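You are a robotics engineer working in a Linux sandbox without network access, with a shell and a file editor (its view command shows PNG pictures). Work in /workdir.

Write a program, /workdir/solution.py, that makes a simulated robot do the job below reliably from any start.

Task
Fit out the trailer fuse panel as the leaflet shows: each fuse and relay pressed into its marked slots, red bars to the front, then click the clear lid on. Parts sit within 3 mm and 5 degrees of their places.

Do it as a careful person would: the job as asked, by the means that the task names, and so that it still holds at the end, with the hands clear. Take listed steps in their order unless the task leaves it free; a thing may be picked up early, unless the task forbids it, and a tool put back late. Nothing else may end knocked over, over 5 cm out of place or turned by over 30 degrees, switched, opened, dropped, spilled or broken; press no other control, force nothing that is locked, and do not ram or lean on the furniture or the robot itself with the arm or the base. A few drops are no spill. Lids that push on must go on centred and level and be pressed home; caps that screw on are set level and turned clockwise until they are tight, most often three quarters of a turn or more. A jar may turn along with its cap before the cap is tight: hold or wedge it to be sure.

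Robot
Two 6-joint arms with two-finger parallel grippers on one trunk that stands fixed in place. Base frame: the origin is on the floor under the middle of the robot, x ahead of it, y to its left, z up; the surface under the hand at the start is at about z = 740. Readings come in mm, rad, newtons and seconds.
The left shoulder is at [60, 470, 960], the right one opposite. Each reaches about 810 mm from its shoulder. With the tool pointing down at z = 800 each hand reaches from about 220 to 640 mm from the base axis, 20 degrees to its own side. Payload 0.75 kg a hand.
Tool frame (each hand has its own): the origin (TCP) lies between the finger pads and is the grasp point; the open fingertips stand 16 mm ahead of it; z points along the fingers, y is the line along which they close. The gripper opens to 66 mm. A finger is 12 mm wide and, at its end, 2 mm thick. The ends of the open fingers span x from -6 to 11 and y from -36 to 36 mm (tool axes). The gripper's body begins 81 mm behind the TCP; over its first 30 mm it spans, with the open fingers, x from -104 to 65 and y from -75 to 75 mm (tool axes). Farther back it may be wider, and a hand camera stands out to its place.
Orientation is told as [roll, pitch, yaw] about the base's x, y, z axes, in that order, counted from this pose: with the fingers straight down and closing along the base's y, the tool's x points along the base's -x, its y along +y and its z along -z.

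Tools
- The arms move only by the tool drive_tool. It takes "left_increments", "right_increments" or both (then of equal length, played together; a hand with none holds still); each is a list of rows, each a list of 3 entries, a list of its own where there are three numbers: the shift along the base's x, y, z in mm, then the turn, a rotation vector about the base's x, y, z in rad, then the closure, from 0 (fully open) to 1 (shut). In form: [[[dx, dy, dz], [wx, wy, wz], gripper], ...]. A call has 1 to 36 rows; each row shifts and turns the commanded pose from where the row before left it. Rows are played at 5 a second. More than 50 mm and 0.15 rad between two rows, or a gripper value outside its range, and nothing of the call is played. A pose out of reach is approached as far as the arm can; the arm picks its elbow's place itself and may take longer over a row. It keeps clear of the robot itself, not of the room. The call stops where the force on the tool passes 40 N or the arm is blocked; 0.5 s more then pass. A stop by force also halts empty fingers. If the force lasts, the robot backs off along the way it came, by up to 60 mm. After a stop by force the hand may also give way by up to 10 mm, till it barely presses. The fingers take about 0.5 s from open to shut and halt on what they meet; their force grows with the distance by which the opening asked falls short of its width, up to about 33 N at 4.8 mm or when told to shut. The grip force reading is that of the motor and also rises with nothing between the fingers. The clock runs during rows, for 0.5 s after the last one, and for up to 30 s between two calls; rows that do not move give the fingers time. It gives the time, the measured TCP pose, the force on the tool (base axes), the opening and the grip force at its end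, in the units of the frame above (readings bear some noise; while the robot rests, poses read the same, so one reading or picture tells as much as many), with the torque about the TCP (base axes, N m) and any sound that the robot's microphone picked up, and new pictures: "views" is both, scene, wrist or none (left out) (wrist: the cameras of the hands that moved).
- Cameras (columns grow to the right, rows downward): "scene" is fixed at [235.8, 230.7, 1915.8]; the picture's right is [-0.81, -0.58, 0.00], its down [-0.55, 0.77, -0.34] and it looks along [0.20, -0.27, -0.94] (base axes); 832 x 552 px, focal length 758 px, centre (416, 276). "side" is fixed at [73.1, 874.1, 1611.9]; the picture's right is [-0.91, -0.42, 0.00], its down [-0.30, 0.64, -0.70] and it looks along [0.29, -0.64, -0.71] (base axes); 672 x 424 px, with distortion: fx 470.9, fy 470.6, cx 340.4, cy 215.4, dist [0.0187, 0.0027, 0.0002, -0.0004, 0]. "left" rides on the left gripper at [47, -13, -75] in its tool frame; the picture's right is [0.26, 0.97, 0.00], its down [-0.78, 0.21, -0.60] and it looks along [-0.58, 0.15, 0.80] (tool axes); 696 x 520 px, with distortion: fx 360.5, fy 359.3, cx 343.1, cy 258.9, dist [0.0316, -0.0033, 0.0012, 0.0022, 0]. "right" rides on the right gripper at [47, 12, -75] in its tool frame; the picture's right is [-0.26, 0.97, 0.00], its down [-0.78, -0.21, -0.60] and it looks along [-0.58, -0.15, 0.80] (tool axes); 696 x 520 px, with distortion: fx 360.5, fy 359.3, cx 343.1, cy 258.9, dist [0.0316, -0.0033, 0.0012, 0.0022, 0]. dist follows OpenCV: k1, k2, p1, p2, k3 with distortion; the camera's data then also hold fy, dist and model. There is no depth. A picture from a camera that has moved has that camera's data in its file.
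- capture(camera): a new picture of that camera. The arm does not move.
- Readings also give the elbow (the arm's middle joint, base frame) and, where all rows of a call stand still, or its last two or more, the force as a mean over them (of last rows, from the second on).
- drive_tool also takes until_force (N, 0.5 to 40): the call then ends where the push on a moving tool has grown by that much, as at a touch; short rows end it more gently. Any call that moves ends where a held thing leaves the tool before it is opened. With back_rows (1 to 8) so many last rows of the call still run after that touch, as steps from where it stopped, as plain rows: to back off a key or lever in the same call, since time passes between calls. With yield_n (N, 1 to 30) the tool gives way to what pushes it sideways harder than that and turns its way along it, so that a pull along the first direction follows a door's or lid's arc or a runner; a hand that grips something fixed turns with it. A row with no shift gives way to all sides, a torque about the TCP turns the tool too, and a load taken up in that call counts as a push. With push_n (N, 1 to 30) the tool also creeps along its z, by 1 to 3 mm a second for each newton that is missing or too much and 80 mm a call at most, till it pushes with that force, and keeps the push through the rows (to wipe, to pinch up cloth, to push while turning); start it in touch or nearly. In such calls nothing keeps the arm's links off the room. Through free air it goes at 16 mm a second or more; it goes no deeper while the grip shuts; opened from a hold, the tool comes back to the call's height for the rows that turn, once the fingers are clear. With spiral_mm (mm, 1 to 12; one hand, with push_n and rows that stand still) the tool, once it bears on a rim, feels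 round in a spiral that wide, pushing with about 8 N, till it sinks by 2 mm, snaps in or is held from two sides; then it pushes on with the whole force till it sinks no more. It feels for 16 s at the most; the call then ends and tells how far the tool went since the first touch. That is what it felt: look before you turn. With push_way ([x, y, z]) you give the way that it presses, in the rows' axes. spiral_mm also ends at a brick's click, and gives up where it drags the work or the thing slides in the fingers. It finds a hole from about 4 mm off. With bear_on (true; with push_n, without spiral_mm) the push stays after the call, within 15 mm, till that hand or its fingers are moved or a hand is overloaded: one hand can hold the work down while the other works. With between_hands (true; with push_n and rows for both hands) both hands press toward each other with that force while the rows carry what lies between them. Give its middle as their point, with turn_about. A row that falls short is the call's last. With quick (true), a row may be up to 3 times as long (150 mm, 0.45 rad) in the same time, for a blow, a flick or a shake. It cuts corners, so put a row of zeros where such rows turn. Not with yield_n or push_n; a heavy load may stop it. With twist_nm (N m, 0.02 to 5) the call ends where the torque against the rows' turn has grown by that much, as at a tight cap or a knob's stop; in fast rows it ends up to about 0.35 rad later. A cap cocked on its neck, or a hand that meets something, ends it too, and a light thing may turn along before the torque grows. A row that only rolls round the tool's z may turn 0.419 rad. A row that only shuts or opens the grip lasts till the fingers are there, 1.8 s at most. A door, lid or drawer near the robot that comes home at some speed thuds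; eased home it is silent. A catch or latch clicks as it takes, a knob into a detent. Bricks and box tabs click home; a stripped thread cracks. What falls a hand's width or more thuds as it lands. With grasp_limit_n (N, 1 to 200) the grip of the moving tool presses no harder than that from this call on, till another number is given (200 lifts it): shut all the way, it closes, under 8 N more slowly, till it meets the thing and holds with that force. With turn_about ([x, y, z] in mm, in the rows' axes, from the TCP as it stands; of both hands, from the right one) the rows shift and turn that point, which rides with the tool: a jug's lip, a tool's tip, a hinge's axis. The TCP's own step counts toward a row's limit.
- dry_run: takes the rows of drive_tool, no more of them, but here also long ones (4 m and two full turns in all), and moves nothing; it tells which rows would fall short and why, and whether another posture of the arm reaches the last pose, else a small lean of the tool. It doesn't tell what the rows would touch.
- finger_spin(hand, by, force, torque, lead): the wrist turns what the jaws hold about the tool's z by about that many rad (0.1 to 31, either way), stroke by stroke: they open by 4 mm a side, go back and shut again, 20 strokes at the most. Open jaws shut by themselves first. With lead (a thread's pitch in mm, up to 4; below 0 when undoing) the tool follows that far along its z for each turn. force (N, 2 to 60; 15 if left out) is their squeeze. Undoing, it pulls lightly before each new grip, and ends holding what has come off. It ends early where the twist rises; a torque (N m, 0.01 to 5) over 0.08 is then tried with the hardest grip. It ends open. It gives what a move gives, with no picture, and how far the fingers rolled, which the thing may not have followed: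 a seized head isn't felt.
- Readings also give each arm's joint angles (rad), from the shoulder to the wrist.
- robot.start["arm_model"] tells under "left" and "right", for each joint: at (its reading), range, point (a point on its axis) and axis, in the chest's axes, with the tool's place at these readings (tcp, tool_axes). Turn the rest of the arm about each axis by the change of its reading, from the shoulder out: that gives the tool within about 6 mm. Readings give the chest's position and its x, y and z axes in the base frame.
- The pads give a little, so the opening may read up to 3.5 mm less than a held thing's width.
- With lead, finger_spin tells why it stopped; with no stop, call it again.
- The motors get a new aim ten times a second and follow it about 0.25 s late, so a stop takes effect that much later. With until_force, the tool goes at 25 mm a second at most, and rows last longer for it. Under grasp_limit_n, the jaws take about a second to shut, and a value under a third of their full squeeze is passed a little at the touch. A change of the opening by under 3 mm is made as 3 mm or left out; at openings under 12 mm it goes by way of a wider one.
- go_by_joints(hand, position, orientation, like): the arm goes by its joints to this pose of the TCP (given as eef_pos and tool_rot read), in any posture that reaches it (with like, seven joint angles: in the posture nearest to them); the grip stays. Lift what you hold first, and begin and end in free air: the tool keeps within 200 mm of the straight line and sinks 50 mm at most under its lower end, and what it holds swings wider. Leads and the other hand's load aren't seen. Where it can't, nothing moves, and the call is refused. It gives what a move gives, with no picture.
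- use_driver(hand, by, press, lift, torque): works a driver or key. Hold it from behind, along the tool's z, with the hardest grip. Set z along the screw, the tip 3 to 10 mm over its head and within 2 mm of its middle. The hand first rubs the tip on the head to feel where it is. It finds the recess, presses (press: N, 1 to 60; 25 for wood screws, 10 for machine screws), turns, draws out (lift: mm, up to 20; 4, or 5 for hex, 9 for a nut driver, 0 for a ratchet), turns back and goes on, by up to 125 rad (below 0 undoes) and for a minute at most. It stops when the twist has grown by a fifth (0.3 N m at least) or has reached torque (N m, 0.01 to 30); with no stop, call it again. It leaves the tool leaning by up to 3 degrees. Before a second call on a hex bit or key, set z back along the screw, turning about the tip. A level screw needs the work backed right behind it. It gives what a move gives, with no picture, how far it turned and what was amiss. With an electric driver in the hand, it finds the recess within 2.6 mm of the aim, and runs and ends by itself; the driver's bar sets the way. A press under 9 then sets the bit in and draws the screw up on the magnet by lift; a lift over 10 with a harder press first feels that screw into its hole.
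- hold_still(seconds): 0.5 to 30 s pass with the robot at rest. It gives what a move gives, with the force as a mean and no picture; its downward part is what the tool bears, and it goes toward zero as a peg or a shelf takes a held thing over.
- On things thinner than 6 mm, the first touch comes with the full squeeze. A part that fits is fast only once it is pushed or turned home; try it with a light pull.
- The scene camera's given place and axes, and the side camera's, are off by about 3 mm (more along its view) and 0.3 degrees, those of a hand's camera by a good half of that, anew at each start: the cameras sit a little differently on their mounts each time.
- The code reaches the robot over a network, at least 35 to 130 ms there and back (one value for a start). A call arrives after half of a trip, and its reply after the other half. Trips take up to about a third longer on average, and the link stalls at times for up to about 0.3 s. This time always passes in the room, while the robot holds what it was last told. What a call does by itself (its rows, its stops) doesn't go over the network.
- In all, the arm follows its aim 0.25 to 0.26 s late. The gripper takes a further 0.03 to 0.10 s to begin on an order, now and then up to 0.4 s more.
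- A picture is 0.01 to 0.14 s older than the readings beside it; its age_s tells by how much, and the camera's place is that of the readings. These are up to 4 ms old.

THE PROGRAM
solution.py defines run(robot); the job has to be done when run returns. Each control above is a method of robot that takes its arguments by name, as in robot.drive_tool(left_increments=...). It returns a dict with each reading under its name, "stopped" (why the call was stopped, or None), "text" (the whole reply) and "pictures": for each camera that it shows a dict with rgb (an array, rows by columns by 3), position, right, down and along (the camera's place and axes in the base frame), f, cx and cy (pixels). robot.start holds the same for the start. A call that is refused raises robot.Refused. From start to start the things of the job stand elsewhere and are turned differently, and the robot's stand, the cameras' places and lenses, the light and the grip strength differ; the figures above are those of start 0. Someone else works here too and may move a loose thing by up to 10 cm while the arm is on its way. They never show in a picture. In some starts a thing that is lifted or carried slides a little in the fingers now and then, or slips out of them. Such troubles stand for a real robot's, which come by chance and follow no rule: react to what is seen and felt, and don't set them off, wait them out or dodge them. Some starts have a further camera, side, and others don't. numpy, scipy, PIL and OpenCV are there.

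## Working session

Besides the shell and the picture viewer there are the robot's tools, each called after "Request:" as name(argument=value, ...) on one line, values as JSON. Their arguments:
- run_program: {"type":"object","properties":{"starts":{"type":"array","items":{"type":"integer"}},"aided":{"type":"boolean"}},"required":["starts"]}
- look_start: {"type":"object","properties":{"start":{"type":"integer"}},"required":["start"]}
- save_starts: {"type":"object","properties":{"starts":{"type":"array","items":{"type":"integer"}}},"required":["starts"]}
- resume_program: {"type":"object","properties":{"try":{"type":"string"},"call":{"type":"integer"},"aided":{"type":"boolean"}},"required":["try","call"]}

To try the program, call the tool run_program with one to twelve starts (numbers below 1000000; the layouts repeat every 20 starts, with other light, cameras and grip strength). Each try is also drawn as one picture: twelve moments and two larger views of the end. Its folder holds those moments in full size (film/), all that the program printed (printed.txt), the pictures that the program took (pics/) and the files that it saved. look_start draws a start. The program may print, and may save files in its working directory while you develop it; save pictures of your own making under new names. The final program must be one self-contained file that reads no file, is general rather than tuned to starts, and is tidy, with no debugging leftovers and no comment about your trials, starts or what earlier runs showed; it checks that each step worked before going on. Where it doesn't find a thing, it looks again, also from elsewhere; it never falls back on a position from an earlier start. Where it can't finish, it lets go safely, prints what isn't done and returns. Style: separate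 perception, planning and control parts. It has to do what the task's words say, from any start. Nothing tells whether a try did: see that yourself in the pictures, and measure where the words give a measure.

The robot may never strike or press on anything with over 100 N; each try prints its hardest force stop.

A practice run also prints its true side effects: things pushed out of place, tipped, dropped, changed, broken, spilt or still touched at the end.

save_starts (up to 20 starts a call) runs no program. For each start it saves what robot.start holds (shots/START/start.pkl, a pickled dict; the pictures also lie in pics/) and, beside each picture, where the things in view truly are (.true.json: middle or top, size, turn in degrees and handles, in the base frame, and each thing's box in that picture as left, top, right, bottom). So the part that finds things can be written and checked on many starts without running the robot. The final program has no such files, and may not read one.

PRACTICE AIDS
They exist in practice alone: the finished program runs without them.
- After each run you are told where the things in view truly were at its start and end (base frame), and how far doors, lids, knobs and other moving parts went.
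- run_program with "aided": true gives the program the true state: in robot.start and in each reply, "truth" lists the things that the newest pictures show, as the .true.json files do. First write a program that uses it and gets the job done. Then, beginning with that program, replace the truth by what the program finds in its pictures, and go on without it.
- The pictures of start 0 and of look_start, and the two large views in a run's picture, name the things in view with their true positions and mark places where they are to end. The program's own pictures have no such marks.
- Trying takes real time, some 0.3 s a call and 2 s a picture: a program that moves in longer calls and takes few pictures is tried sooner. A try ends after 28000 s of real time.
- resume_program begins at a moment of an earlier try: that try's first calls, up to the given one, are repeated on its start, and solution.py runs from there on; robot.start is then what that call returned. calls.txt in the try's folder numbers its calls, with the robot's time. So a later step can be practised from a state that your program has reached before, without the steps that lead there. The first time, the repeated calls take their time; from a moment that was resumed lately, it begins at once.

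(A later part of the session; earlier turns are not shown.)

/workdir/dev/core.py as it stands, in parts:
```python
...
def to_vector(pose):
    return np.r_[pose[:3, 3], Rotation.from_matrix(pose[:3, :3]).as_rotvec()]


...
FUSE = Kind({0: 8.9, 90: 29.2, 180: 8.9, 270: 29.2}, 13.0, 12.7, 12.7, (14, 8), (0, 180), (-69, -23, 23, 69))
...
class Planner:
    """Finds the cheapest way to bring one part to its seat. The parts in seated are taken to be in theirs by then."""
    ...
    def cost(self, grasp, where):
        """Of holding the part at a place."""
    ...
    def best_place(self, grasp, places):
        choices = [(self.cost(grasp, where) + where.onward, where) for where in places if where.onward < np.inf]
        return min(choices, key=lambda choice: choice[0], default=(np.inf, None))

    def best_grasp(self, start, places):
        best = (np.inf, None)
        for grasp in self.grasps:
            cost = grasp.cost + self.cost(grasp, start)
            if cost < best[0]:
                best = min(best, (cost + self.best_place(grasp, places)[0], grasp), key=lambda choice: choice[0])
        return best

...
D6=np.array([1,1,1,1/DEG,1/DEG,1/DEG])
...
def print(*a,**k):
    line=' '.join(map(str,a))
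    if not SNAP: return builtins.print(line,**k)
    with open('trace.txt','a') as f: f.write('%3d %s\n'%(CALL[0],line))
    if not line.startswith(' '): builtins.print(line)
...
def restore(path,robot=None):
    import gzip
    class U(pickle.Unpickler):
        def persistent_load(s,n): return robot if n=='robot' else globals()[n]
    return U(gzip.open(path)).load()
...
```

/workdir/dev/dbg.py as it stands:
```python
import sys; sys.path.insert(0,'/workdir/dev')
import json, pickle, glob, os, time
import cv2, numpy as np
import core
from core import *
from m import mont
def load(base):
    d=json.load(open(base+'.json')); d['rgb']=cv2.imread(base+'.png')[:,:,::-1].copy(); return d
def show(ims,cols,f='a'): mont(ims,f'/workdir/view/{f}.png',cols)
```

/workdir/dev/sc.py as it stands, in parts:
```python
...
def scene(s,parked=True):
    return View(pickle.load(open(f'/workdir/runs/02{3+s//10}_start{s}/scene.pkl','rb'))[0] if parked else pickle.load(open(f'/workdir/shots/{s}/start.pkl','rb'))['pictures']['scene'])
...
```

Request:
run_program(starts=[9,10,12,13,14,15,16,17,18,19], aided=true)

```text
start 9: the program ran to its end; ended at 1694 s after 610 calls; force stops 0; side effects: none; picture: runs/041_start9/film.png
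truly, at the start (base frame, mm): plug-in relay middle [372.0, -160.0, 767.0], turned 8.0 degrees; plug-in relay middle [436.0, -151.0, 767.0], turned -82.0 degrees; plug-in relay middle [309.0, -169.0, 767.0], turned -172.0 degrees; maxi fuse middle [437.0, 242.0, 765.0], turned -78.0 degrees; maxi fuse middle [348.0, 223.0, 765.0], turned -78.0 degrees; maxi fuse middle [482.0, 252.0, 765.0], turned -78.0 degrees; maxi fuse middle [392.0, 232.0, 765.0], turned -78.0 degrees; clear panel lid middle [300.0, -6.0, 770.0], turned -90.0 degrees; wooden fuse block middle [415.0, 237.0, 750.0], turned -78.0 degrees; wooden relay block middle [372.0, -160.0, 750.0], turned -82.0 degrees; fuse panel leaflet middle [683.0, 128.0, 873.0], turned -84.0 degrees; banded short socket middle [360.0, 435.0, 759.0], turned -61.0 degrees; banded short socket middle [435.0, 430.0, 759.0], turned -77.0 degrees; banded deep socket middle [520.0, 430.0, 778.0], turned -109.0 degrees; banded short socket middle [370.0, 500.0, 759.0], turned -135.0 degrees; banded short socket middle [445.0, 495.0, 759.0], turned -93.0 degrees
truly, at the end (base frame, mm): plug-in relay middle [475.0, 72.0, 778.0], turned -90.0 degrees; plug-in relay middle [474.0, 20.0, 778.0], turned -90.0 degrees; plug-in relay middle [474.0, -32.0, 778.0], turned -90.0 degrees; maxi fuse middle [429.0, 77.0, 775.0], turned -90.0 degrees; maxi fuse middle [429.0, 38.0, 775.0], turned 90.0 degrees; maxi fuse middle [429.0, 1.0, 775.0], turned -90.0 degrees; maxi fuse middle [429.0, -36.0, 775.0], turned -90.0 degrees; clear panel lid middle [450.0, 20.0, 792.0], turned -90.0 degrees; banded short socket middle [370.0, 500.0, 759.0], turned -135.0 degrees; banded short socket middle [360.0, 435.0, 759.0], turned -61.0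 degrees; banded short socket middle [445.0, 495.0, 759.0], turned -93.0 degrees; banded short socket middle [435.0, 430.0, 759.0], turned -77.0 degrees; banded deep socket middle [530.0, 500.0, 778.0], turned -125.0 degrees; banded deep socket middle [520.0, 430.0, 778.0], turned -109.0 degrees; socket holder middle [460.0, 720.0, 753.0], turned -90.0 degrees; wooden fuse block middle [396.0, 244.0, 750.0], turned -77.0 degrees
Trying again, since it was let go on purpose at [412. -89. 859.].
Trying again, since it was let go on purpose at [ 374. -167.  844.].
Trying again, since the TURN relay is not where it was.
Trying again, since it was let go on purpose at [434. -36. 819.].
Trying again, since it was let go on purpose at [432.  -1. 809.].
Trying again, since it was let go on purpose at [432.  37. 820.].
Trying again, since it was let go on purpose at [433.  79. 807.].
Trying again, since it was let go on purpose at [449.  25. 874.].
Trying again, since the fingers don't get round the lid.
All relays, fuses and the lid are fitted.

start 10: the program ran to its end; ended at 1091 s after 436 calls; force stops 0; side effects: none; picture: runs/041_start10/film.png
truly, at the start (base frame, mm): plug-in relay middle [444.0, -297.0, 767.0], turned 22.0 degrees; plug-in relay middle [504.0, -273.0, 767.0], turned -68.0 degrees; plug-in relay middle [385.0, -320.0, 767.0], turned -158.0 degrees; maxi fuse middle [467.0, 120.0, 765.0], turned -100.0 degrees; maxi fuse middle [376.0, 135.0, 765.0], turned -100.0 degrees; maxi fuse middle [512.0, 112.0, 765.0], turned -100.0 degrees; maxi fuse middle [421.0, 127.0, 765.0], turned -100.0 degrees; clear panel lid middle [310.0, -66.0, 770.0], turned 72.0 degrees; wooden fuse block middle [444.0, 124.0, 750.0],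 turned -100.0 degrees; wooden relay block middle [444.0, -297.0, 750.0], turned -68.0 degrees; banded short socket middle [360.0, 335.0, 759.0], turned -61.0 degrees; banded short socket middle [435.0, 330.0, 759.0], turned -77.0 degrees; banded deep socket middle [520.0, 330.0, 778.0], turned -109.0 degrees; banded short socket middle [370.0, 400.0, 759.0], turned -135.0 degrees; fuse panel leaflet middle [682.0, -74.0, 873.0], turned -82.0 degrees; banded short socket middle [445.0, 395.0, 759.0], turned -93.0 degrees
truly, at the end (base frame, mm): plug-in relay middle [474.0, -29.0, 778.0], turned -89.0 degrees; plug-in relay middle [474.0, -80.0, 778.0], turned -89.0 degrees; plug-in relay middle [474.0, -132.0, 778.0], turned -90.0 degrees; maxi fuse middle [429.0, -22.0, 775.0], turned -90.0 degrees; maxi fuse middle [429.0, -61.0, 774.0], turned -90.0 degrees; maxi fuse middle [429.0, -98.0, 774.0], turned -90.0 degrees; maxi fuse middle [429.0, -137.0, 775.0], turned 90.0 degrees; clear panel lid middle [450.0, -80.0, 792.0], turned 90.0 degrees; banded short socket middle [370.0, 400.0, 759.0], turned -135.0 degrees; banded short socket middle [360.0, 335.0, 759.0], turned -61.0 degrees; banded short socket middle [445.0, 395.0, 759.0], turned -93.0 degrees; socket holder middle [460.0, 620.0, 753.0], turned -90.0 degrees; banded short socket middle [435.0, 330.0, 759.0], turned -77.0 degrees; wooden relay block middle [436.0, -300.0, 750.0], turned -69.0 degrees; banded deep socket middle [530.0, 400.0, 778.0], turned -125.0 degrees; banded deep socket middle [520.0, 330.0, 778.0], turned -109.0 degrees
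Trying again, since it was let go on purpose at [ 480. -138.  823.].
Trying again, since the right arm was stopped: stopped in row 4 (right hand): the held thing left the tool; the commanded pose is now the measured one.
Trying again, since it was let go on purpose at [476. -90. 823.].
Trying again, since the STOP relay has moved in the fingers.
Trying again, since the STOP relay has moved in the fingers.
Trying again, since the STOP relay has moved in the fingers.
Trying again, since it was let go on purpose at [ 434. -143.  856.].
Trying again, since it was let go on purpose at [436. -61. 817.].
All relays, fuses and the lid are fitted.

start 12: the program ran to its end; ended at 6300 s after 2013 calls; force stops 0; side effects: none; picture: runs/041_start12/film.png
truly, at the start (base frame, mm): plug-in relay middle [384.0, -253.0, 767.0], turned 23.0 degrees; plug-in relay middle [443.0, -227.0, 767.0], turned -67.0 degrees; plug-in relay middle [325.0, -278.0, 767.0], turned -157.0 degrees; maxi fuse middle [374.0, 188.0, 765.0], turned -95.0 degrees; maxi fuse middle [283.0, 196.0, 765.0], turned -95.0 degrees; maxi fuse middle [420.0, 184.0, 765.0], turned -95.0 degrees; maxi fuse middle [328.0, 192.0, 765.0], turned -95.0 degrees; clear panel lid middle [317.0, -27.0, 770.0], turned -89.0 degrees; wooden relay block middle [384.0, -253.0, 750.0], turned -67.0 degrees; wooden fuse block middle [351.0, 190.0, 750.0], turned -95.0 degrees; fuse panel leaflet middle [678.0, 22.0, 873.0], turned -87.0 degrees
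truly, at the end (base frame, mm): plug-in relay middle [474.0, 22.0, 778.0], turned -90.0 degrees; plug-in relay middle [474.0, -29.0, 778.0], turned -90.0 degrees; plug-in relay middle [474.0, -82.0, 778.0], turned -90.0 degrees; maxi fuse middle [429.0, 27.0, 775.0], turned -90.0 degrees; maxi fuse middle [429.0, -12.0, 775.0], turned 90.0 degrees; maxi fuse middle [429.0, -49.0, 775.0], turned 90.0 degrees; maxi fuse middle [429.0, -87.0, 775.0], turned 90.0 degrees; clear panel lid middle [450.0, -30.0, 792.0], turned -90.0 degrees; banded short socket middle [370.0, 450.0, 759.0], turned -135.0 degrees; banded short socket middle [360.0, 385.0, 759.0], turned -61.0 degrees; banded short socket middle [445.0, 445.0, 759.0], turned -93.0 degrees; banded short socket middle [435.0, 380.0, 759.0], turned -77.0 degrees; banded deep socket middle [530.0, 450.0, 778.0], turned -125.0 degrees; socket holder middle [460.0, 670.0, 753.0], turned -90.0 degrees; banded deep socket middle [520.0, 380.0, 778.0], turned -109.0 degrees; wooden relay block middle [376.0, -257.0, 750.0], turned -67.0 degrees
Trying again, since it was let go on purpose at [473. -84. 860.].
Trying again, since it was let go on purpose at [471. -36. 820.].
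Trying again, since it was let go on purpose at [ 439. -103.  854.].
Trying again, since it was let go on purpose at [432. -74. 833.].
Trying again, since it was let go on purpose at [426.  17. 857.].
Trying again, since it was let go on purpose at [423.  -8. 810.].
Trying again, since the stopovers lead nowhere.
Trying again, since the fingers don't get round the 30 A fuse.
Trying again, since the left arm was stopped: stopped in row 19 (left hand): the held thing left the tool; the commanded pose is now the measured one.
Trying again, since the fingers missed the 30 A fuse.
Trying again, since the fingers missed the 30 A fuse.
Trying again, since it was let go on purpose at [363. 195. 855.].
Trying again, since the stopovers lead nowhere.
Trying again, since the stopovers lead nowhere.
Trying again, since the fingers don't get round the 20 A fuse.
Trying again, since the left arm was stopped: stopped in row 5 (left hand): the held thing left the tool; the commanded pose is now the measured one.
Trying again, since the stopovers lead nowhere.
Trying again, since the stopovers lead nowhere.
Trying again, since the 20 A fuse is not where it was.
All relays, fuses and the lid are fitted.

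start 13: the program ran to its end; ended at 983 s after 388 calls; force stops 0; side effects: none; picture: runs/041_start13/film.png
truly, at the start (base frame, mm): plug-in relay middle [338.0, -406.0, 767.0], turned -24.0 degrees; plug-in relay middle [397.0, -432.0, 767.0], turned -114.0 degrees; plug-in relay middle [280.0, -380.0, 767.0], turned 156.0 degrees; maxi fuse middle [500.0, 27.0, 765.0], turned -89.0 degrees; maxi fuse middle [408.0, 25.0, 765.0], turned -89.0 degrees; maxi fuse middle [546.0, 28.0, 765.0], turned -89.0 degrees; maxi fuse middle [454.0, 26.0, 765.0], turned -89.0 degrees; clear panel lid middle [249.0, -212.0, 770.0], turned -106.0 degrees; wooden fuse block middle [477.0, 27.0, 750.0], turned -89.0 degrees; wooden relay block middle [338.0, -406.0, 750.0], turned -114.0 degrees; fuse panel leaflet middle [658.0, -259.0, 873.0], turned -105.0 degrees; banded short socket middle [385.0, 230.0, 759.0], turned -77.0 degrees; banded short socket middle [310.0, 235.0, 759.0], turned -61.0 degrees; banded deep socket middle [470.0, 230.0, 778.0], turned -109.0 degrees; banded short socket middle [395.0, 295.0, 759.0], turned -93.0 degrees; banded short socket middle [320.0, 300.0, 759.0], turned -135.0 degrees
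truly, at the end (base frame, mm): plug-in relay middle [424.0, -128.0, 778.0], turned -90.0 degrees; plug-in relay middle [424.0, -180.0, 778.0], turned -90.0 degrees; plug-in relay middle [424.0, -232.0, 778.0], turned -90.0 degrees; maxi fuse middle [379.0, -122.0, 775.0], turned -90.0 degrees; maxi fuse middle [379.0, -162.0, 775.0], turned -90.0 degrees; maxi fuse middle [379.0, -200.0, 775.0], turned -90.0 degrees; maxi fuse middle [379.0, -238.0, 775.0], turned -90.0 degrees; clear panel lid middle [400.0, -180.0, 792.0], turned -90.0 degrees; wooden relay block middle [332.0, -409.0, 750.0], turned -114.0 degrees; socket holder middle [410.0, 520.0, 753.0], turned -90.0 degrees; banded short socket middle [320.0, 300.0, 759.0], turned -135.0 degrees; banded short socket middle [395.0, 295.0, 759.0], turned -93.0 degrees; banded short socket middle [310.0, 235.0, 759.0], turned -61.0 degrees; banded deep socket middle [480.0, 300.0, 778.0], turned -125.0 degrees; banded short socket middle [385.0, 230.0, 759.0], turned -77.0 degrees; banded deep socket middle [470.0, 230.0, 778.0], turned -109.0 degrees
Trying again, since it was let go on purpose at [ 360. -300.  864.].
Trying again, since it was let go on purpose at [501. -14. 839.].
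All relays, fuses and the lid are fitted.

start 14: the program ran to its end; ended at 909 s after 373 calls; force stops 0; side effects: none; picture: runs/041_start14/film.png
truly, at the start (base frame, mm): plug-in relay middle [472.0, -384.0, 767.0], turned -9.0 degrees; plug-in relay middle [535.0, -395.0, 767.0], turned -99.0 degrees; plug-in relay middle [409.0, -374.0, 767.0], turned 171.0 degrees; maxi fuse middle [517.0, 14.0, 765.0], turned -108.0 degrees; maxi fuse middle [429.0, 42.0, 765.0], turned -108.0 degrees; maxi fuse middle [561.0, 0.0, 765.0], turned -108.0 degrees; maxi fuse middle [473.0, 28.0, 765.0], turned -108.0 degrees; clear panel lid middle [360.0, -214.0, 770.0], turned -76.0 degrees; wooden fuse block middle [495.0, 21.0, 750.0], turned -108.0 degrees; banded short socket middle [410.0, 235.0, 759.0], turned -61.0 degrees; banded short socket middle [485.0, 230.0, 759.0], turned -77.0 degrees; banded short socket middle [420.0, 300.0, 759.0], turned -135.0 degrees; banded deep socket middle [570.0, 230.0, 778.0], turned -109.0 degrees; banded short socket middle [495.0, 295.0, 759.0], turned -93.0 degrees; banded deep socket middle [580.0, 300.0, 778.0], turned -125.0 degrees; wooden relay block middle [472.0, -384.0, 750.0], turned -99.0 degrees
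truly, at the end (base frame, mm): plug-in relay middle [524.0, -128.0, 778.0], turned -90.0 degrees; plug-in relay middle [524.0, -180.0, 778.0], turned -90.0 degrees; plug-in relay middle [524.0, -232.0, 778.0], turned -90.0 degrees; maxi fuse middle [479.0, -124.0, 775.0], turned -90.0 degrees; maxi fuse middle [479.0, -162.0, 775.0], turned -90.0 degrees; maxi fuse middle [479.0, -200.0, 774.0], turned -90.0 degrees; maxi fuse middle [479.0, -238.0, 775.0], turned -90.0 degrees; clear panel lid middle [500.0, -180.0, 792.0], turned -90.0 degrees; wooden relay block middle [462.0, -384.0, 750.0], turned -99.0 degrees; socket holder middle [510.0, 520.0, 753.0], turned -90.0 degrees; banded short socket middle [420.0, 300.0, 759.0], turned -135.0 degrees; banded short socket middle [410.0, 235.0, 759.0], turned -61.0 degrees; banded short socket middle [495.0, 295.0, 759.0], turned -93.0 degrees; banded short socket middle [485.0, 230.0, 759.0], turned -77.0 degrees
Trying again, since it was let go on purpose at [ 475. -123.  846.].
Trying again, since the fingers missed the 20 A fuse.
Trying again, since the right arm was stopped: stopped in row 5 (right hand): the held thing left the tool; the commanded pose is now the measured one.
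All relays, fuses and the lid are fitted.

start 15: the program ran to its end; ended at 592 s after 276 calls; force stops 0; side effects: none; picture: runs/041_start15/film.png
truly, at the start (base frame, mm): plug-in relay middle [341.0, -218.0, 767.0], turned -4.0 degrees; plug-in relay middle [405.0, -223.0, 767.0], turned -94.0 degrees; plug-in relay middle [277.0, -214.0, 767.0], turned 176.0 degrees; maxi fuse middle [386.0, 184.0, 765.0], turned -64.0 degrees; maxi fuse middle [303.0, 144.0, 765.0], turned -64.0 degrees; maxi fuse middle [427.0, 205.0, 765.0], turned -64.0 degrees; maxi fuse middle [345.0, 164.0, 765.0], turned -64.0 degrees; clear panel lid middle [304.0, -26.0, 770.0], turned -99.0 degrees; wooden fuse block middle [365.0, 174.0, 750.0], turned -64.0 degrees; wooden relay block middle [341.0, -218.0, 750.0], turned -94.0 degrees; banded short socket middle [360.0, 385.0, 759.0], turned -61.0 degrees; banded short socket middle [435.0, 380.0, 759.0], turned -77.0 degrees; fuse panel leaflet middle [683.0, 81.0, 873.0], turned -81.0 degrees; banded deep socket middle [520.0, 380.0, 778.0], turned -109.0 degrees; banded short socket middle [370.0, 450.0, 759.0], turned -135.0 degrees; banded short socket middle [445.0, 445.0, 759.0], turned -93.0 degrees
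truly, at the end (base frame, mm): plug-in relay middle [474.0, 22.0, 778.0], turned -90.0 degrees; plug-in relay middle [474.0, -30.0, 778.0], turned -90.0 degrees; plug-in relay middle [474.0, -83.0, 778.0], turned -89.0 degrees; maxi fuse middle [429.0, 28.0, 775.0], turned -90.0 degrees; maxi fuse middle [429.0, -11.0, 775.0], turned -90.0 degrees; maxi fuse middle [429.0, -49.0, 775.0], turned -90.0 degrees; maxi fuse middle [429.0, -87.0, 775.0], turned -90.0 degrees; clear panel lid middle [450.0, -30.0, 792.0], turned -90.0 degrees; banded short socket middle [370.0, 450.0, 759.0], turned -135.0 degrees; banded short socket middle [360.0, 385.0, 759.0], turned -61.0 degrees; banded short socket middle [445.0, 445.0, 759.0], turned -93.0 degrees; banded short socket middle [435.0, 380.0, 759.0], turned -77.0 degrees; socket holder middle [460.0, 670.0, 753.0], turned -90.0 degrees; banded deep socket middle [530.0, 450.0, 778.0], turned -125.0 degrees; banded deep socket middle [520.0, 380.0, 778.0], turned -109.0 degrees; wooden relay block middle [339.0, -223.0, 750.0], turned -93.0 degrees
All relays, fuses and the lid are fitted.

start 16: the program crashed; ended at 1993 s after 617 calls; force stops 0; side effects: none; picture: runs/041_start16/film.png
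truly, at the start (base frame, mm): plug-in relay middle [402.0, -210.0, 767.0], turned 22.0 degrees; plug-in relay middle [461.0, -187.0, 767.0], turned -68.0 degrees; plug-in relay middle [342.0, -234.0, 767.0], turned -158.0 degrees; maxi fuse middle [395.0, 270.0, 765.0], turned -85.0 degrees; maxi fuse middle [303.0, 262.0, 765.0], turned -85.0 degrees; maxi fuse middle [440.0, 274.0, 765.0], turned -85.0 degrees; maxi fuse middle [349.0, 266.0, 765.0], turned -85.0 degrees; clear panel lid middle [265.0, -9.0, 770.0], turned -72.0 degrees; wooden relay block middle [402.0, -210.0, 750.0], turned -68.0 degrees; wooden fuse block middle [372.0, 268.0, 750.0], turned -85.0 degrees
truly, at the end (base frame, mm): plug-in relay middle [424.0, 72.0, 778.0], turned -90.0 degrees; plug-in relay middle [424.0, 20.0, 778.0], turned -90.0 degrees; plug-in relay middle [424.0, -32.0, 778.0], turned -90.0 degrees; maxi fuse middle [379.0, 76.0, 775.0], turned -90.0 degrees; maxi fuse middle [379.0, 39.0, 775.0], turned 90.0 degrees; maxi fuse middle [379.0, 1.0, 775.0], turned -90.0 degrees; maxi fuse middle [379.0, -37.0, 775.0], turned -90.0 degrees; clear panel lid middle [225.0, 8.0, 770.0], turned -89.0 degrees; banded short socket middle [320.0, 500.0, 759.0], turned -135.0 degrees; banded short socket middle [310.0, 435.0, 759.0], turned -61.0 degrees; banded short socket middle [395.0, 495.0, 759.0], turned -93.0 degrees; banded short socket middle [385.0, 430.0, 759.0], turned -77.0 degrees; banded deep socket middle [480.0, 500.0, 778.0], turned -125.0 degrees; banded deep socket middle [470.0, 430.0, 778.0], turned -109.0 degrees; wooden fuse block middle [355.0, 275.0, 750.0], turned -85.0 degrees; socket holder middle [410.0, 720.0, 753.0], turned -90.0 degrees
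29.].
Trying again, since it was let go on purpose at [344.   7. 905.].
Trying again, since the lid is not to be seen.
Trying again, since the lid is not to be seen.
Trying again, since the lid is not to be seen.
Trying again, since the lid is not where it was.
Trying again, since the lid is not to be seen.
Trying again, since the lid is not to be seen.
Trying again, since the lid is not to be seen.
Trying again, since the lid is not to be seen.
Trying again, since the lid is not to be seen.
Trying again, since the lid is not to be seen.
Trying again, since the lid is not to be seen.
Trying again, since the lid is not where it was.
Traceback (most recent call last):
  File "solution.py", line 1888, in run
    try: _run(Rec(robot))
         ~~~~^^^^^^^^^^^^
  File "solution.py", line 1839, in run
    job.work()
    ~~~~~~~~^^
  File "solution.py", line 1734, in work
    self.persist(self.fit_one, parts)
    ~~~~~~~~~~~~^^^^^^^^^^^^^^^^^^^^^
  File "solution.py", line 1923, in _pers
    return _persist(s,wrapped,*a)
  File "solution.py", line 1739, in persist
    return step(*arguments)
  File "solution.py", line 1919, in wrapped
    try: return step(*a)
                ~~~~^^^^
  File "solution.py", line 1828, in fit_one
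    self.handling = self.prepare(parts)
                    ~~~~~~~~~~~~^^^^^^^
  File "solution.py", line 1811, in prepare
    self.seek(part)
    ~~~~~~~~~^^^^^^
  File "solution.py", line 1800, in seek
    self.scene.recognise(views, part, poses)
    ~~~~~~~~~~~~~~~~~~~~^^^^^^^^^^^^^^^^^^^^
  File "solution.py", line 1014, in recognise
    score, pose = narrow_down(appraisers, poses, coarseness, up, self.random)
                  ~~~~~~~~~~~^^^^^^^^^^^^^^^^^^^^^^^^^^^^^^^^^^^^^^^^^^^^^^^^
  File "solution.py", line 717, in narrow_down
    scores = np.mean([appraiser.scores(poses, blur) for appraiser in appraisers], axis=0) - 0.05 * in_table.clip(0)
                      ~~~~~~~~~~~~~~~~^^^^^^^^^^^^^
  File "solution.py", line 692, in scores
    return np.concatenate([self.score_batch(poses[first:first + 4000], maps) for first in range(0, len(poses), 4000)])
           ~~~~~~~~~~~~~~^^^^^^^^^^^^^^^^^^^^^^^^^^^^^^^^^^^^^^^^^^^^^^^^^^^^^^^^^^^^^^^^^^^^^^^^^^^^^^^^^^^^^^^^^^^^^
ValueError: need at least one array to concatenate

start 17: the program ran to its end; ended at 1339 s after 533 calls; force stops 0; side effects: none; picture: runs/041_start17/film.png
truly, at the start (base frame, mm): plug-in relay middle [439.0, -304.0, 767.0], turned -12.0 degrees; plug-in relay middle [502.0, -318.0, 767.0], turned -102.0 degrees; plug-in relay middle [377.0, -291.0, 767.0], turned 168.0 degrees; maxi fuse middle [531.0, 180.0, 765.0], turned -56.0 degrees; maxi fuse middle [456.0, 128.0, 765.0], turned -56.0 degrees; maxi fuse middle [569.0, 206.0, 765.0], turned -56.0 degrees; maxi fuse middle [494.0, 154.0, 765.0], turned -56.0 degrees; clear panel lid middle [355.0, -84.0, 770.0], turned 94.0 degrees; wooden relay block middle [439.0, -304.0, 750.0], turned -102.0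 degrees; wooden fuse block middle [512.0, 167.0, 750.0], turned -56.0 degrees; banded short socket middle [410.0, 335.0, 759.0], turned -61.0 degrees; banded short socket middle [485.0, 330.0, 759.0], turned -77.0 degrees; banded deep socket middle [570.0, 330.0, 778.0], turned -109.0 degrees; fuse panel leaflet middle [761.0, -83.0, 873.0], turned -81.0 degrees; banded short socket middle [420.0, 400.0, 759.0], turned -135.0 degrees
truly, at the end (base frame, mm): plug-in relay middle [524.0, -28.0, 778.0], turned -90.0 degrees; plug-in relay middle [524.0, -80.0, 778.0], turned -90.0 degrees; plug-in relay middle [524.0, -132.0, 778.0], turned -90.0 degrees; maxi fuse middle [479.0, -23.0, 775.0], turned -90.0 degrees; maxi fuse middle [479.0, -62.0, 775.0], turned 90.0 degrees; maxi fuse middle [479.0, -100.0, 775.0], turned -90.0 degrees; maxi fuse middle [479.0, -137.0, 775.0], turned -90.0 degrees; clear panel lid middle [500.0, -80.0, 792.0], turned -90.0 degrees; banded short socket middle [420.0, 400.0, 759.0], turned -135.0 degrees; banded short socket middle [410.0, 335.0, 759.0], turned -61.0 degrees; wooden relay block middle [434.0, -306.0, 750.0], turned -102.0 degrees; banded short socket middle [495.0, 395.0, 759.0], turned -93.0 degrees; socket holder middle [510.0, 620.0, 753.0], turned -90.0 degrees; banded short socket middle [485.0, 330.0, 759.0], turned -77.0 degrees; banded deep socket middle [580.0, 400.0, 778.0], turned -125.0 degrees
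Trying again, since it was let go on purpose at [530. -90. 828.].
Trying again, since it was let go on purpose at [ 473. -213.  854.].
Trying again, since it was let go on purpose at [490. -58. 836.].
Trying again, since it was let go on purpose at [507. -89. 859.].
Trying again, since the right arm was stopped: out of reach.
All relays, fuses and the lid are fitted.

start 18: the program ran to its end; ended at 1688 s after 622 calls; force stops 0; side effects: none; picture: runs/041_start18/film.png
truly, at the start (base frame, mm): plug-in relay middle [396.0, -235.0, 767.0], turned -15.0 degrees; plug-in relay middle [458.0, -252.0, 767.0], turned -105.0 degrees; plug-in relay middle [334.0, -218.0, 767.0], turned 165.0 degrees; maxi fuse middle [443.0, 204.0, 765.0], turned -85.0 degrees; maxi fuse middle [352.0, 195.0, 765.0], turned -85.0 degrees; maxi fuse middle [489.0, 208.0, 765.0], turned -85.0 degrees; maxi fuse middle [398.0, 199.0, 765.0], turned -85.0 degrees; clear panel lid middle [344.0, 13.0, 770.0], turned -84.0 degrees; wooden fuse block middle [421.0, 201.0, 750.0], turned -85.0 degrees; wooden relay block middle [396.0, -235.0, 750.0], turned -105.0 degrees; banded short socket middle [410.0, 385.0, 759.0], turned -61.0 degrees; banded short socket middle [485.0, 380.0, 759.0], turned -77.0 degrees; banded deep socket middle [570.0, 380.0, 778.0], turned -109.0 degrees; banded short socket middle [420.0, 450.0, 759.0], turned -135.0 degrees; banded short socket middle [495.0, 445.0, 759.0], turned -93.0 degrees
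truly, at the end (base frame, mm): plug-in relay middle [524.0, 22.0, 778.0], turned -90.0 degrees; plug-in relay middle [524.0, -30.0, 778.0], turned -90.0 degrees; plug-in relay middle [524.0, -82.0, 777.0], turned -90.0 degrees; maxi fuse middle [479.0, 27.0, 775.0], turned -90.0 degrees; maxi fuse middle [479.0, -11.0, 775.0], turned 90.0 degrees; maxi fuse middle [479.0, -49.0, 774.0], turned -90.0 degrees; maxi fuse middle [479.0, -87.0, 775.0], turned 90.0 degrees; clear panel lid middle [500.0, -30.0, 793.0], turned -90.0 degrees; banded short socket middle [420.0, 450.0, 759.0], turned -135.0 degrees; banded short socket middle [410.0, 385.0, 759.0], turned -61.0 degrees; banded short socket middle [495.0, 445.0, 759.0], turned -93.0 degrees; banded short socket middle [485.0, 380.0, 759.0], turned -77.0 degrees; socket holder middle [510.0, 670.0, 753.0], turned -90.0 degrees; banded deep socket middle [580.0, 450.0, 778.0], turned -125.0 degrees; wooden relay block middle [390.0, -240.0, 750.0], turned -104.0 degrees; banded deep socket middle [570.0, 380.0, 778.0], turned -109.0 degrees
Trying again, since it was let go on purpose at [ 398. -166.  856.].
Trying again, since it was let go on purpose at [516. -29. 818.].
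Trying again, since the STOP relay has moved in the fingers.
Trying again, since the STOP relay has moved in the fingers.
Trying again, since the STOP relay has moved in the fingers.
Trying again, since the right arm was stopped: out of reach.
Trying again, since it was let go on purpose at [ 391. -239.  844.].
Trying again, since it was let go on purpose at [477. -81. 826.].
Trying again, since it was let go on purpose at [479.  58. 854.].
Trying again, since it was let go on purpose at [474.  -4. 818.].
Trying again, since it was let go on purpose at [478.  36. 817.].
Trying again, since it was let go on purpose at [499. -27. 909.].
Trying again, since the lid is not where it was.
All relays, fuses and the lid are fitted.

start 19: the program ran to its end; ended at 1169 s after 442 calls; force stops 0; side effects: none; picture: runs/041_start19/film.png
truly, at the start (base frame, mm): plug-in relay middle [403.0, -194.0, 767.0], turned -9.0 degrees; plug-in relay middle [466.0, -205.0, 767.0], turned -99.0 degrees; plug-in relay middle [340.0, -184.0, 767.0], turned 171.0 degrees; maxi fuse middle [427.0, 151.0, 765.0], turned -74.0 degrees; maxi fuse middle [338.0, 125.0, 765.0], turned -74.0 degrees; maxi fuse middle [471.0, 163.0, 765.0], turned -74.0 degrees; maxi fuse middle [383.0, 138.0, 765.0], turned -74.0 degrees; clear panel lid middle [373.0, -42.0, 770.0], turned -81.0 degrees; wooden fuse block middle [405.0, 144.0, 750.0], turned -74.0 degrees; wooden relay block middle [403.0, -194.0, 750.0], turned -99.0 degrees; banded short socket middle [410.0, 385.0, 759.0], turned -61.0 degrees; banded short socket middle [485.0, 380.0, 759.0], turned -77.0 degrees; banded deep socket middle [570.0, 380.0, 778.0], turned -109.0 degrees; banded short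 socket middle [420.0, 450.0, 759.0], turned -135.0 degrees
truly, at the end (base frame, mm): plug-in relay middle [524.0, 22.0, 778.0], turned -90.0 degrees; plug-in relay middle [524.0, -30.0, 778.0], turned -90.0 degrees; plug-in relay middle [524.0, -82.0, 778.0], turned -90.0 degrees; maxi fuse middle [479.0, 26.0, 775.0], turned -90.0 degrees; maxi fuse middle [479.0, -11.0, 775.0], turned -90.0 degrees; maxi fuse middle [479.0, -49.0, 775.0], turned -90.0 degrees; maxi fuse middle [479.0, -87.0, 775.0], turned -90.0 degrees; clear panel lid middle [500.0, -30.0, 792.0], turned -90.0 degrees; banded short socket middle [420.0, 450.0, 759.0], turned -135.0 degrees; banded short socket middle [410.0, 385.0, 759.0], turned -61.0 degrees; banded short socket middle [495.0, 445.0, 759.0], turned -93.0 degrees; banded short socket middle [485.0, 380.0, 759.0], turned -77.0 degrees; banded deep socket middle [570.0, 380.0, 778.0], turned -109.0 degrees; wooden relay block middle [402.0, -198.0, 750.0], turned -98.0 degrees
Trying again, since it was let go on purpose at [523. -26. 816.].
Trying again, since it was let go on purpose at [485.  10. 844.].
Trying again, since it was let go on purpose at [482. -31. 854.].
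Trying again, since the fingers don't get round the 40 A fuse.
Trying again, since it was let go on purpose at [476.  32. 815.].
Trying again, since it was let go on purpose at [400. -39. 896.].
All relays, fuses and the lid are fitted.
```

```bash
cd /workdir; grep -v "follow\|panel (" runs/041_start16/trace.txt | tail -62 | cut -c1-110; grep "==\|place \|Trying\|recognise" runs/041_start12/trace.txt | awk '$1>400' | cut -c1-100 | head -70
```

```text
469    hover [ 1.   0.4  2.4 -0.1 -0.   0.4]
470    peck [-0.5  1.   1.7  0.1  0.1  0.2] [0.5 0.4 2.3]
471    sink [-0.3 -0.   4.5  0.1  0.   0.3] [-0.3  0.9  4.3]
472    hold 0.75 107 [-0.1 -0.1 -0.2  0.  -0.2 -0.1]
473    push 1 0 [ 0.1  0.5 -5.3  0.3  0.2  0.3] [-0.7  2.6  6.6]
474    push 3 0 [-0.2  0.4 -4.   0.2  0.2  0.1] [-2.6  4.5 10.1]
475    push 6 0 [-0.4  0.5 -3.2  0.2  0.4  0.2] [-0.3  1.4 15.4]
476    !! drive_tool None ['heard: snap']
476    push 10 0 [-0.2  0.6  0.8  0.3  0.5  0.3] [ 0.9  0.5 12.6]
477    eased [-0.3  0.6  0.8  0.2  0.5  0.3] [-1.3  2.7  6.3]
480    locate 0.71 130 0.75 [ 1.4  0.3 -0.1 -0.3  0.2  0.4]
480    left at [ 0.3 -1.4 -0.1  0.2  0.3  0.4]
482   == the lid right [ -0.1   0.   61.5  31.3  -0.  177.3]
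487    locate 0.79 324 0.82 [-1.3  1.  -0.   0.2 -0.2  0. ]
489    locate 0.78 262 0.57 [-0.1  0.   0.4 -0.1  0.  -0. ]
489    reach [ 0.2  1.4  0.2 -0.1 -0.1 -0. ] [-0.1  0.6  1.4]
490    shut 11.1 [-0.5 -0.1  3.1]
492    hold 0.82 238 [-0.3  0.5  0.1  0.4  0.3 -0.1]
492    place True [ 0.  0. -8.  0.  0.  0.]
495 Trying again, since it was let go on purpose at [344.   7. 905.].
500    lid merit 1.2816262122592317
507    recognise 0.45 0.46 [388.   12.6 742.7] 1
507 Trying again, since the lid is not to be seen.
508    lid merit 1.2879840001243674
515    recognise 0.43 0.49 [296.8  15.3 752.6] 15
515 Trying again, since the lid is not to be seen.
516    lid merit 1.288128258265885
523    recognise 0.45 0.45 [388.2  13.3 741.4] 2
523 Trying again, since the lid is not to be seen.
524    lid merit 1.2838150942560487
531    recognise 0.54 0.64 [307.1  10.  769. ] 37
531   == the lid left [  0.1   0.   61.5   0.  -20.    0. ]
536    locate 0.41 157 0.12 [-0.1 -1.2  0.9 -2.4 -0.3  0.5]
536 Trying again, since the lid is not where it was.
539    lid merit 1.2872870132106864
546    recognise 0.43 0.52 [305.1  12.2 770.9] 37
546 Trying again, since the lid is not to be seen.
547    lid merit 1.2865376223631093
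554    recognise 0.42 0.54 [305.7  12.4 771. ] 38
554 Trying again, since the lid is not to be seen.
555    lid merit 1.2899534418958747
562    recognise 0.51 0.54 [311.4  19.4 778.1] 49
562 Trying again, since the lid is not to be seen.
563    lid merit 1.2874951377290809
570    recognise 0.53 0.53 [311.9  40.1 777.6] 50
570 Trying again, since the lid is not to be seen.
571    lid merit 1.2894588517291206
578    recognise 0.49 0.51 [305.3  14.7 773. ] 39
578 Trying again, since the lid is not to be seen.
579    lid merit 1.2933529412071105
586    recognise 0.48 0.5 [305.7  16.  771.8] 39
586 Trying again, since the lid is not to be seen.
587    lid merit 1.2913783172815303
594    recognise 0.49 0.54 [312.   21.3 779.6] 50
594 Trying again, since the lid is not to be seen.
595    lid merit 1.2908266201395118
602    recognise 0.55 0.55 [311.9  33.7 777.2] 49
602   == the lid left [ -0.1   0.   61.5  31.3  -0.  177.3]
607    locate 0.46 167 0.05 [0.1 0.  1.8 0.8 0.1 2. ]
607 Trying again, since the lid is not where it was.
610    lid merit 1.2858127519268119
617    cpu 1296 s
405    place True [ 19. -21.   0.   0.   0. 180.]
424   == the 30 A fuse left [  1.6   0.   21.4   0.  -10.    0. ]
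434    place True [-19. -21.   0.   0.   0.   0.]
442 Trying again, since it was let go on purpose at [423.  -8. 810.].
454    recognise 0.69 0.91 [393.5  35.1 756. ] 131
454   == the 30 A fuse left [  -0.   -14.1    3.1  100.8 -100.8   41.8]
464    place False [339.8 100.7 744.5 -69.3 -69.3  69.3]
479   == the 30 A fuse left [ -0.  -17.   16.   69.3 -69.3  69.3]
494    place False [ 389.8  110.7  744.5  -29.6  110.4 -110.4]
509   == the 30 A fuse left [ -0.  -15.6  20.3  58.1 -58.1  75.7]
522    place False [339.8 100.7 744.5 -87.8  23.5 -23.5]
535   == the 30 A fuse left [ -0.  -15.6  20.3  58.1 -58.1  75.7]
552    place False [ 399.8  120.7  744.5   -0.  -127.3  127.3]
566   == the 30 A fuse left [ -0.  -15.6  20.3  58.1 -58.1  75.7]
576    place False [339.8 100.7 744.5 -87.8  23.5 -23.5]
590   == the 30 A fuse left [ -0.  -15.6  20.3  58.1 -58.1  75.7]
601    place False [ 399.8  120.7  744.5   -0.  -127.3  127.3]
613 Trying again, since the stopovers lead nowhere.
615   == the 30 A fuse left [ -0.  -15.6  20.3  58.1 -58.1  75.7]
625    place False [339.8 100.7 744.5 -87.8  23.5 -23.5]
639   == the 30 A fuse left [ -0.  -15.6  20.3  58.1 -58.1  75.7]
650    place False [ 399.8  120.7  744.5   -0.  -127.3  127.3]
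665   == the 30 A fuse left [ -0.  -15.6  20.3  58.1 -58.1  75.7]
675    place False [339.8 100.7 744.5 -87.8  23.5 -23.5]
689   == the 30 A fuse left [ -0.  -15.6  20.3  58.1 -58.1  75.7]
699    place False [ 399.8  120.7  744.5   -0.  -127.3  127.3]
713   == the 30 A fuse left [ -0.  -15.6  20.3  58.1 -58.1  75.7]
724 Trying again, since the fingers don't get round the 30 A fuse.
734    recognise 0.75 0.88 [392.8 128.1 743. ] 88
734   == the 30 A fuse left [ -0.  -17.   10.   69.3  69.3 -69.3]
744    place False [339.8 100.7 744.5 -87.8  23.5 -23.5]
758   == the 30 A fuse left [ -0.  -17.   10.   69.3  69.3 -69.3]
768    place False [ 399.8  120.7  744.5   -0.  -127.3  127.3]
782   == the 30 A fuse left [ -0.  -17.   10.   69.3  69.3 -69.3]
792    place False [339.8 100.7 744.5 -87.8  23.5 -23.5]
793 Trying again, since the left arm was stopped: stopped in row 19 (left hand): the held thing left
805    recognise 0.75 0.95 [501.6 111.5 742.8] 92
805   == the 30 A fuse left [  0.   17.2  11.5 -80.2 -80.2 -61.5]
815    place False [339.8 100.7 744.5  87.8 -23.5 -23.5]
829   == the 30 A fuse left [  0.   17.2  11.5 -80.2 -80.2 -61.5]
839    place False [389.8 110.7 744.5  87.8 -23.5 -23.5]
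854   == the 30 A fuse left [  0.   17.   10.  -69.3  69.3  69.3]
864    place False [329.8 110.7 744.5   0.  127.3 127.3]
878   == the 30 A fuse left [  0.   17.3   4.5 -89.8  -7.9   7.9]
886 Trying again, since the fingers missed the 30 A fuse.
898    recognise 0.78 0.95 [330.9 102.7 743.5] 91
898   == the 30 A fuse left [  -7.3   15.6    4.4   15.7 -119.3 -119.3]
908 Trying again, since the fingers missed the 30 A fuse.
920    recognise 0.76 0.92 [328.2  96.3 743.2] 90
920   == the 30 A fuse left [ -0.  -17.   10.   69.3  69.3 -69.3]
930    place False [379.8 110.7 744.5 -69.3 -69.3  69.3]
944   == the 30 A fuse right [ -5.9 -16.2   4.5  87.8 -23.5 -23.5]
955    place False [ 339.8 -159.3  744.5  -29.6 -110.4  110.4]
969   == the 30 A fuse right [ -0.  -11.1  26.2  39.  -39.   83.7]
982    place False [-57. -21.   0.   0.   0.   0.]
1009   == the 30 A fuse right [ -0.1   0.   21.5  31.3  -0.  177.3]
1019    place True [-19. -21.   0.   0.   0.   0.]
1043   == the 20 A fuse left [  1.6   0.   21.4   0.  -10.    0. ]
1053    place True [-57. -21.   0.   0.   0.   0.]
1056 Trying again, since it was let go on purpose at [363. 195. 855.].
1068    recognise 0.74 0.78 [311.9 143.4 743.3] 89
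1068   == the 20 A fuse left [  -3.    15.     4.4    0.  -127.3 -127.3]
1082    place False [339.5 100.3 744.5   0.  127.3 127.3]
1097   == the 20 A fuse left [  0.   15.6  20.3 -58.1 -58.1 -75.7]
1108    place False [389.5 110.3 744.5  69.3 -69.3 -69.3]
1125   == the 20 A fuse left [  0.   15.6  20.3 -58.1 -58.1 -75.7]
1138    place False [329.5 110.3 744.5   0.  127.3 127.3]
1154   == the 20 A fuse left [  0.   15.6  20.3 -58.1 -58.1 -75.7]
1165    place False [389.5 110.3 744.5  69.3 -69.3 -69.3]
1181   == the 20 A fuse left [  0.   15.6  20.3 -58.1 -58.1 -75.7]
```

```bash
cd /workdir; cat > dev/t83.py <<'E'
from rv import *
job=restore('runs/041_start12/state613.pkl'); sc=job.scene
part=[p for p in sc.parts if '30' in p.name][0]
print([ (p.name,p.fast,p.carrier and p.carrier.name) for p in sc.parts if p.kind is FUSE], len(part.failed_grasps))
t0=time.time(); P=Planner(sc,part); print([s[:2,3].round() for s in P.free_spots])
where=P.here
for k in range(4):
    c,g=P.best_grasp(where,P.seats+P.stopovers)
    o,w=P.best_place(g,P.seats+P.stopovers)
    print(round(c,1),g.side,g.width,round(g.cost,1),round(P.cost(g,where),1),round(P.cost(g,w),1),'->',to_vector(w.pose)*D6,round(w.onward,1),w.final)
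    where=w
    if w.final: break
print(time.time()-t0)
E
python3 dev/t83.py; python3 - <<'E'
import cv2,glob,numpy as np
d='/workdir/runs/041_start16/'
fs=sorted(glob.glob(d+'v*_seek*.jpg'))
fs=[f for f in fs if int(f.split('/v')[-1][:3]) in (531,554,570)]+[d+'v536_locate.jpg']
sc=sorted(glob.glob(d+'pics/*scene.png'))[-1]
ims=[cv2.resize(cv2.imread(f),(360,360)) for f in fs]; s=cv2.imread(sc)
ims+=[cv2.resize(s[130:400,250:520],(360,360)),ims[-1]*0]
cv2.imwrite('/workdir/view/a.png',np.vstack([np.hstack(ims[i:i+4]) for i in (0,4,8)]))
E
```

```text
[('the 50 A fuse', True, 'the panel'), ('the 40 A fuse', True, 'the panel'), ('the 30 A fuse', False, None), ('the 20 A fuse', False, 'the fuse block')] 1
[array([260., 101.]), array([ 260., -159.]), array([400., 121.]), array([ 340., -159.]), array([480., 121.])]
38.3 left 34.3 6.8 0.3 1.7 -> [259.8 100.7 744.5 -69.3  69.3 -69.3] 29.6 False
26.6 left 34.3 6.8 4.0 3.2 -> [399.8 120.7 754.6 -90.7  52.4  90.7] 12.6 False
9.6 left 8.9 5.2 3.8 0.6 -> [428.8 -10.4 769.    0.    0.  -89.9] 0.0 True
19.395625829696655
```

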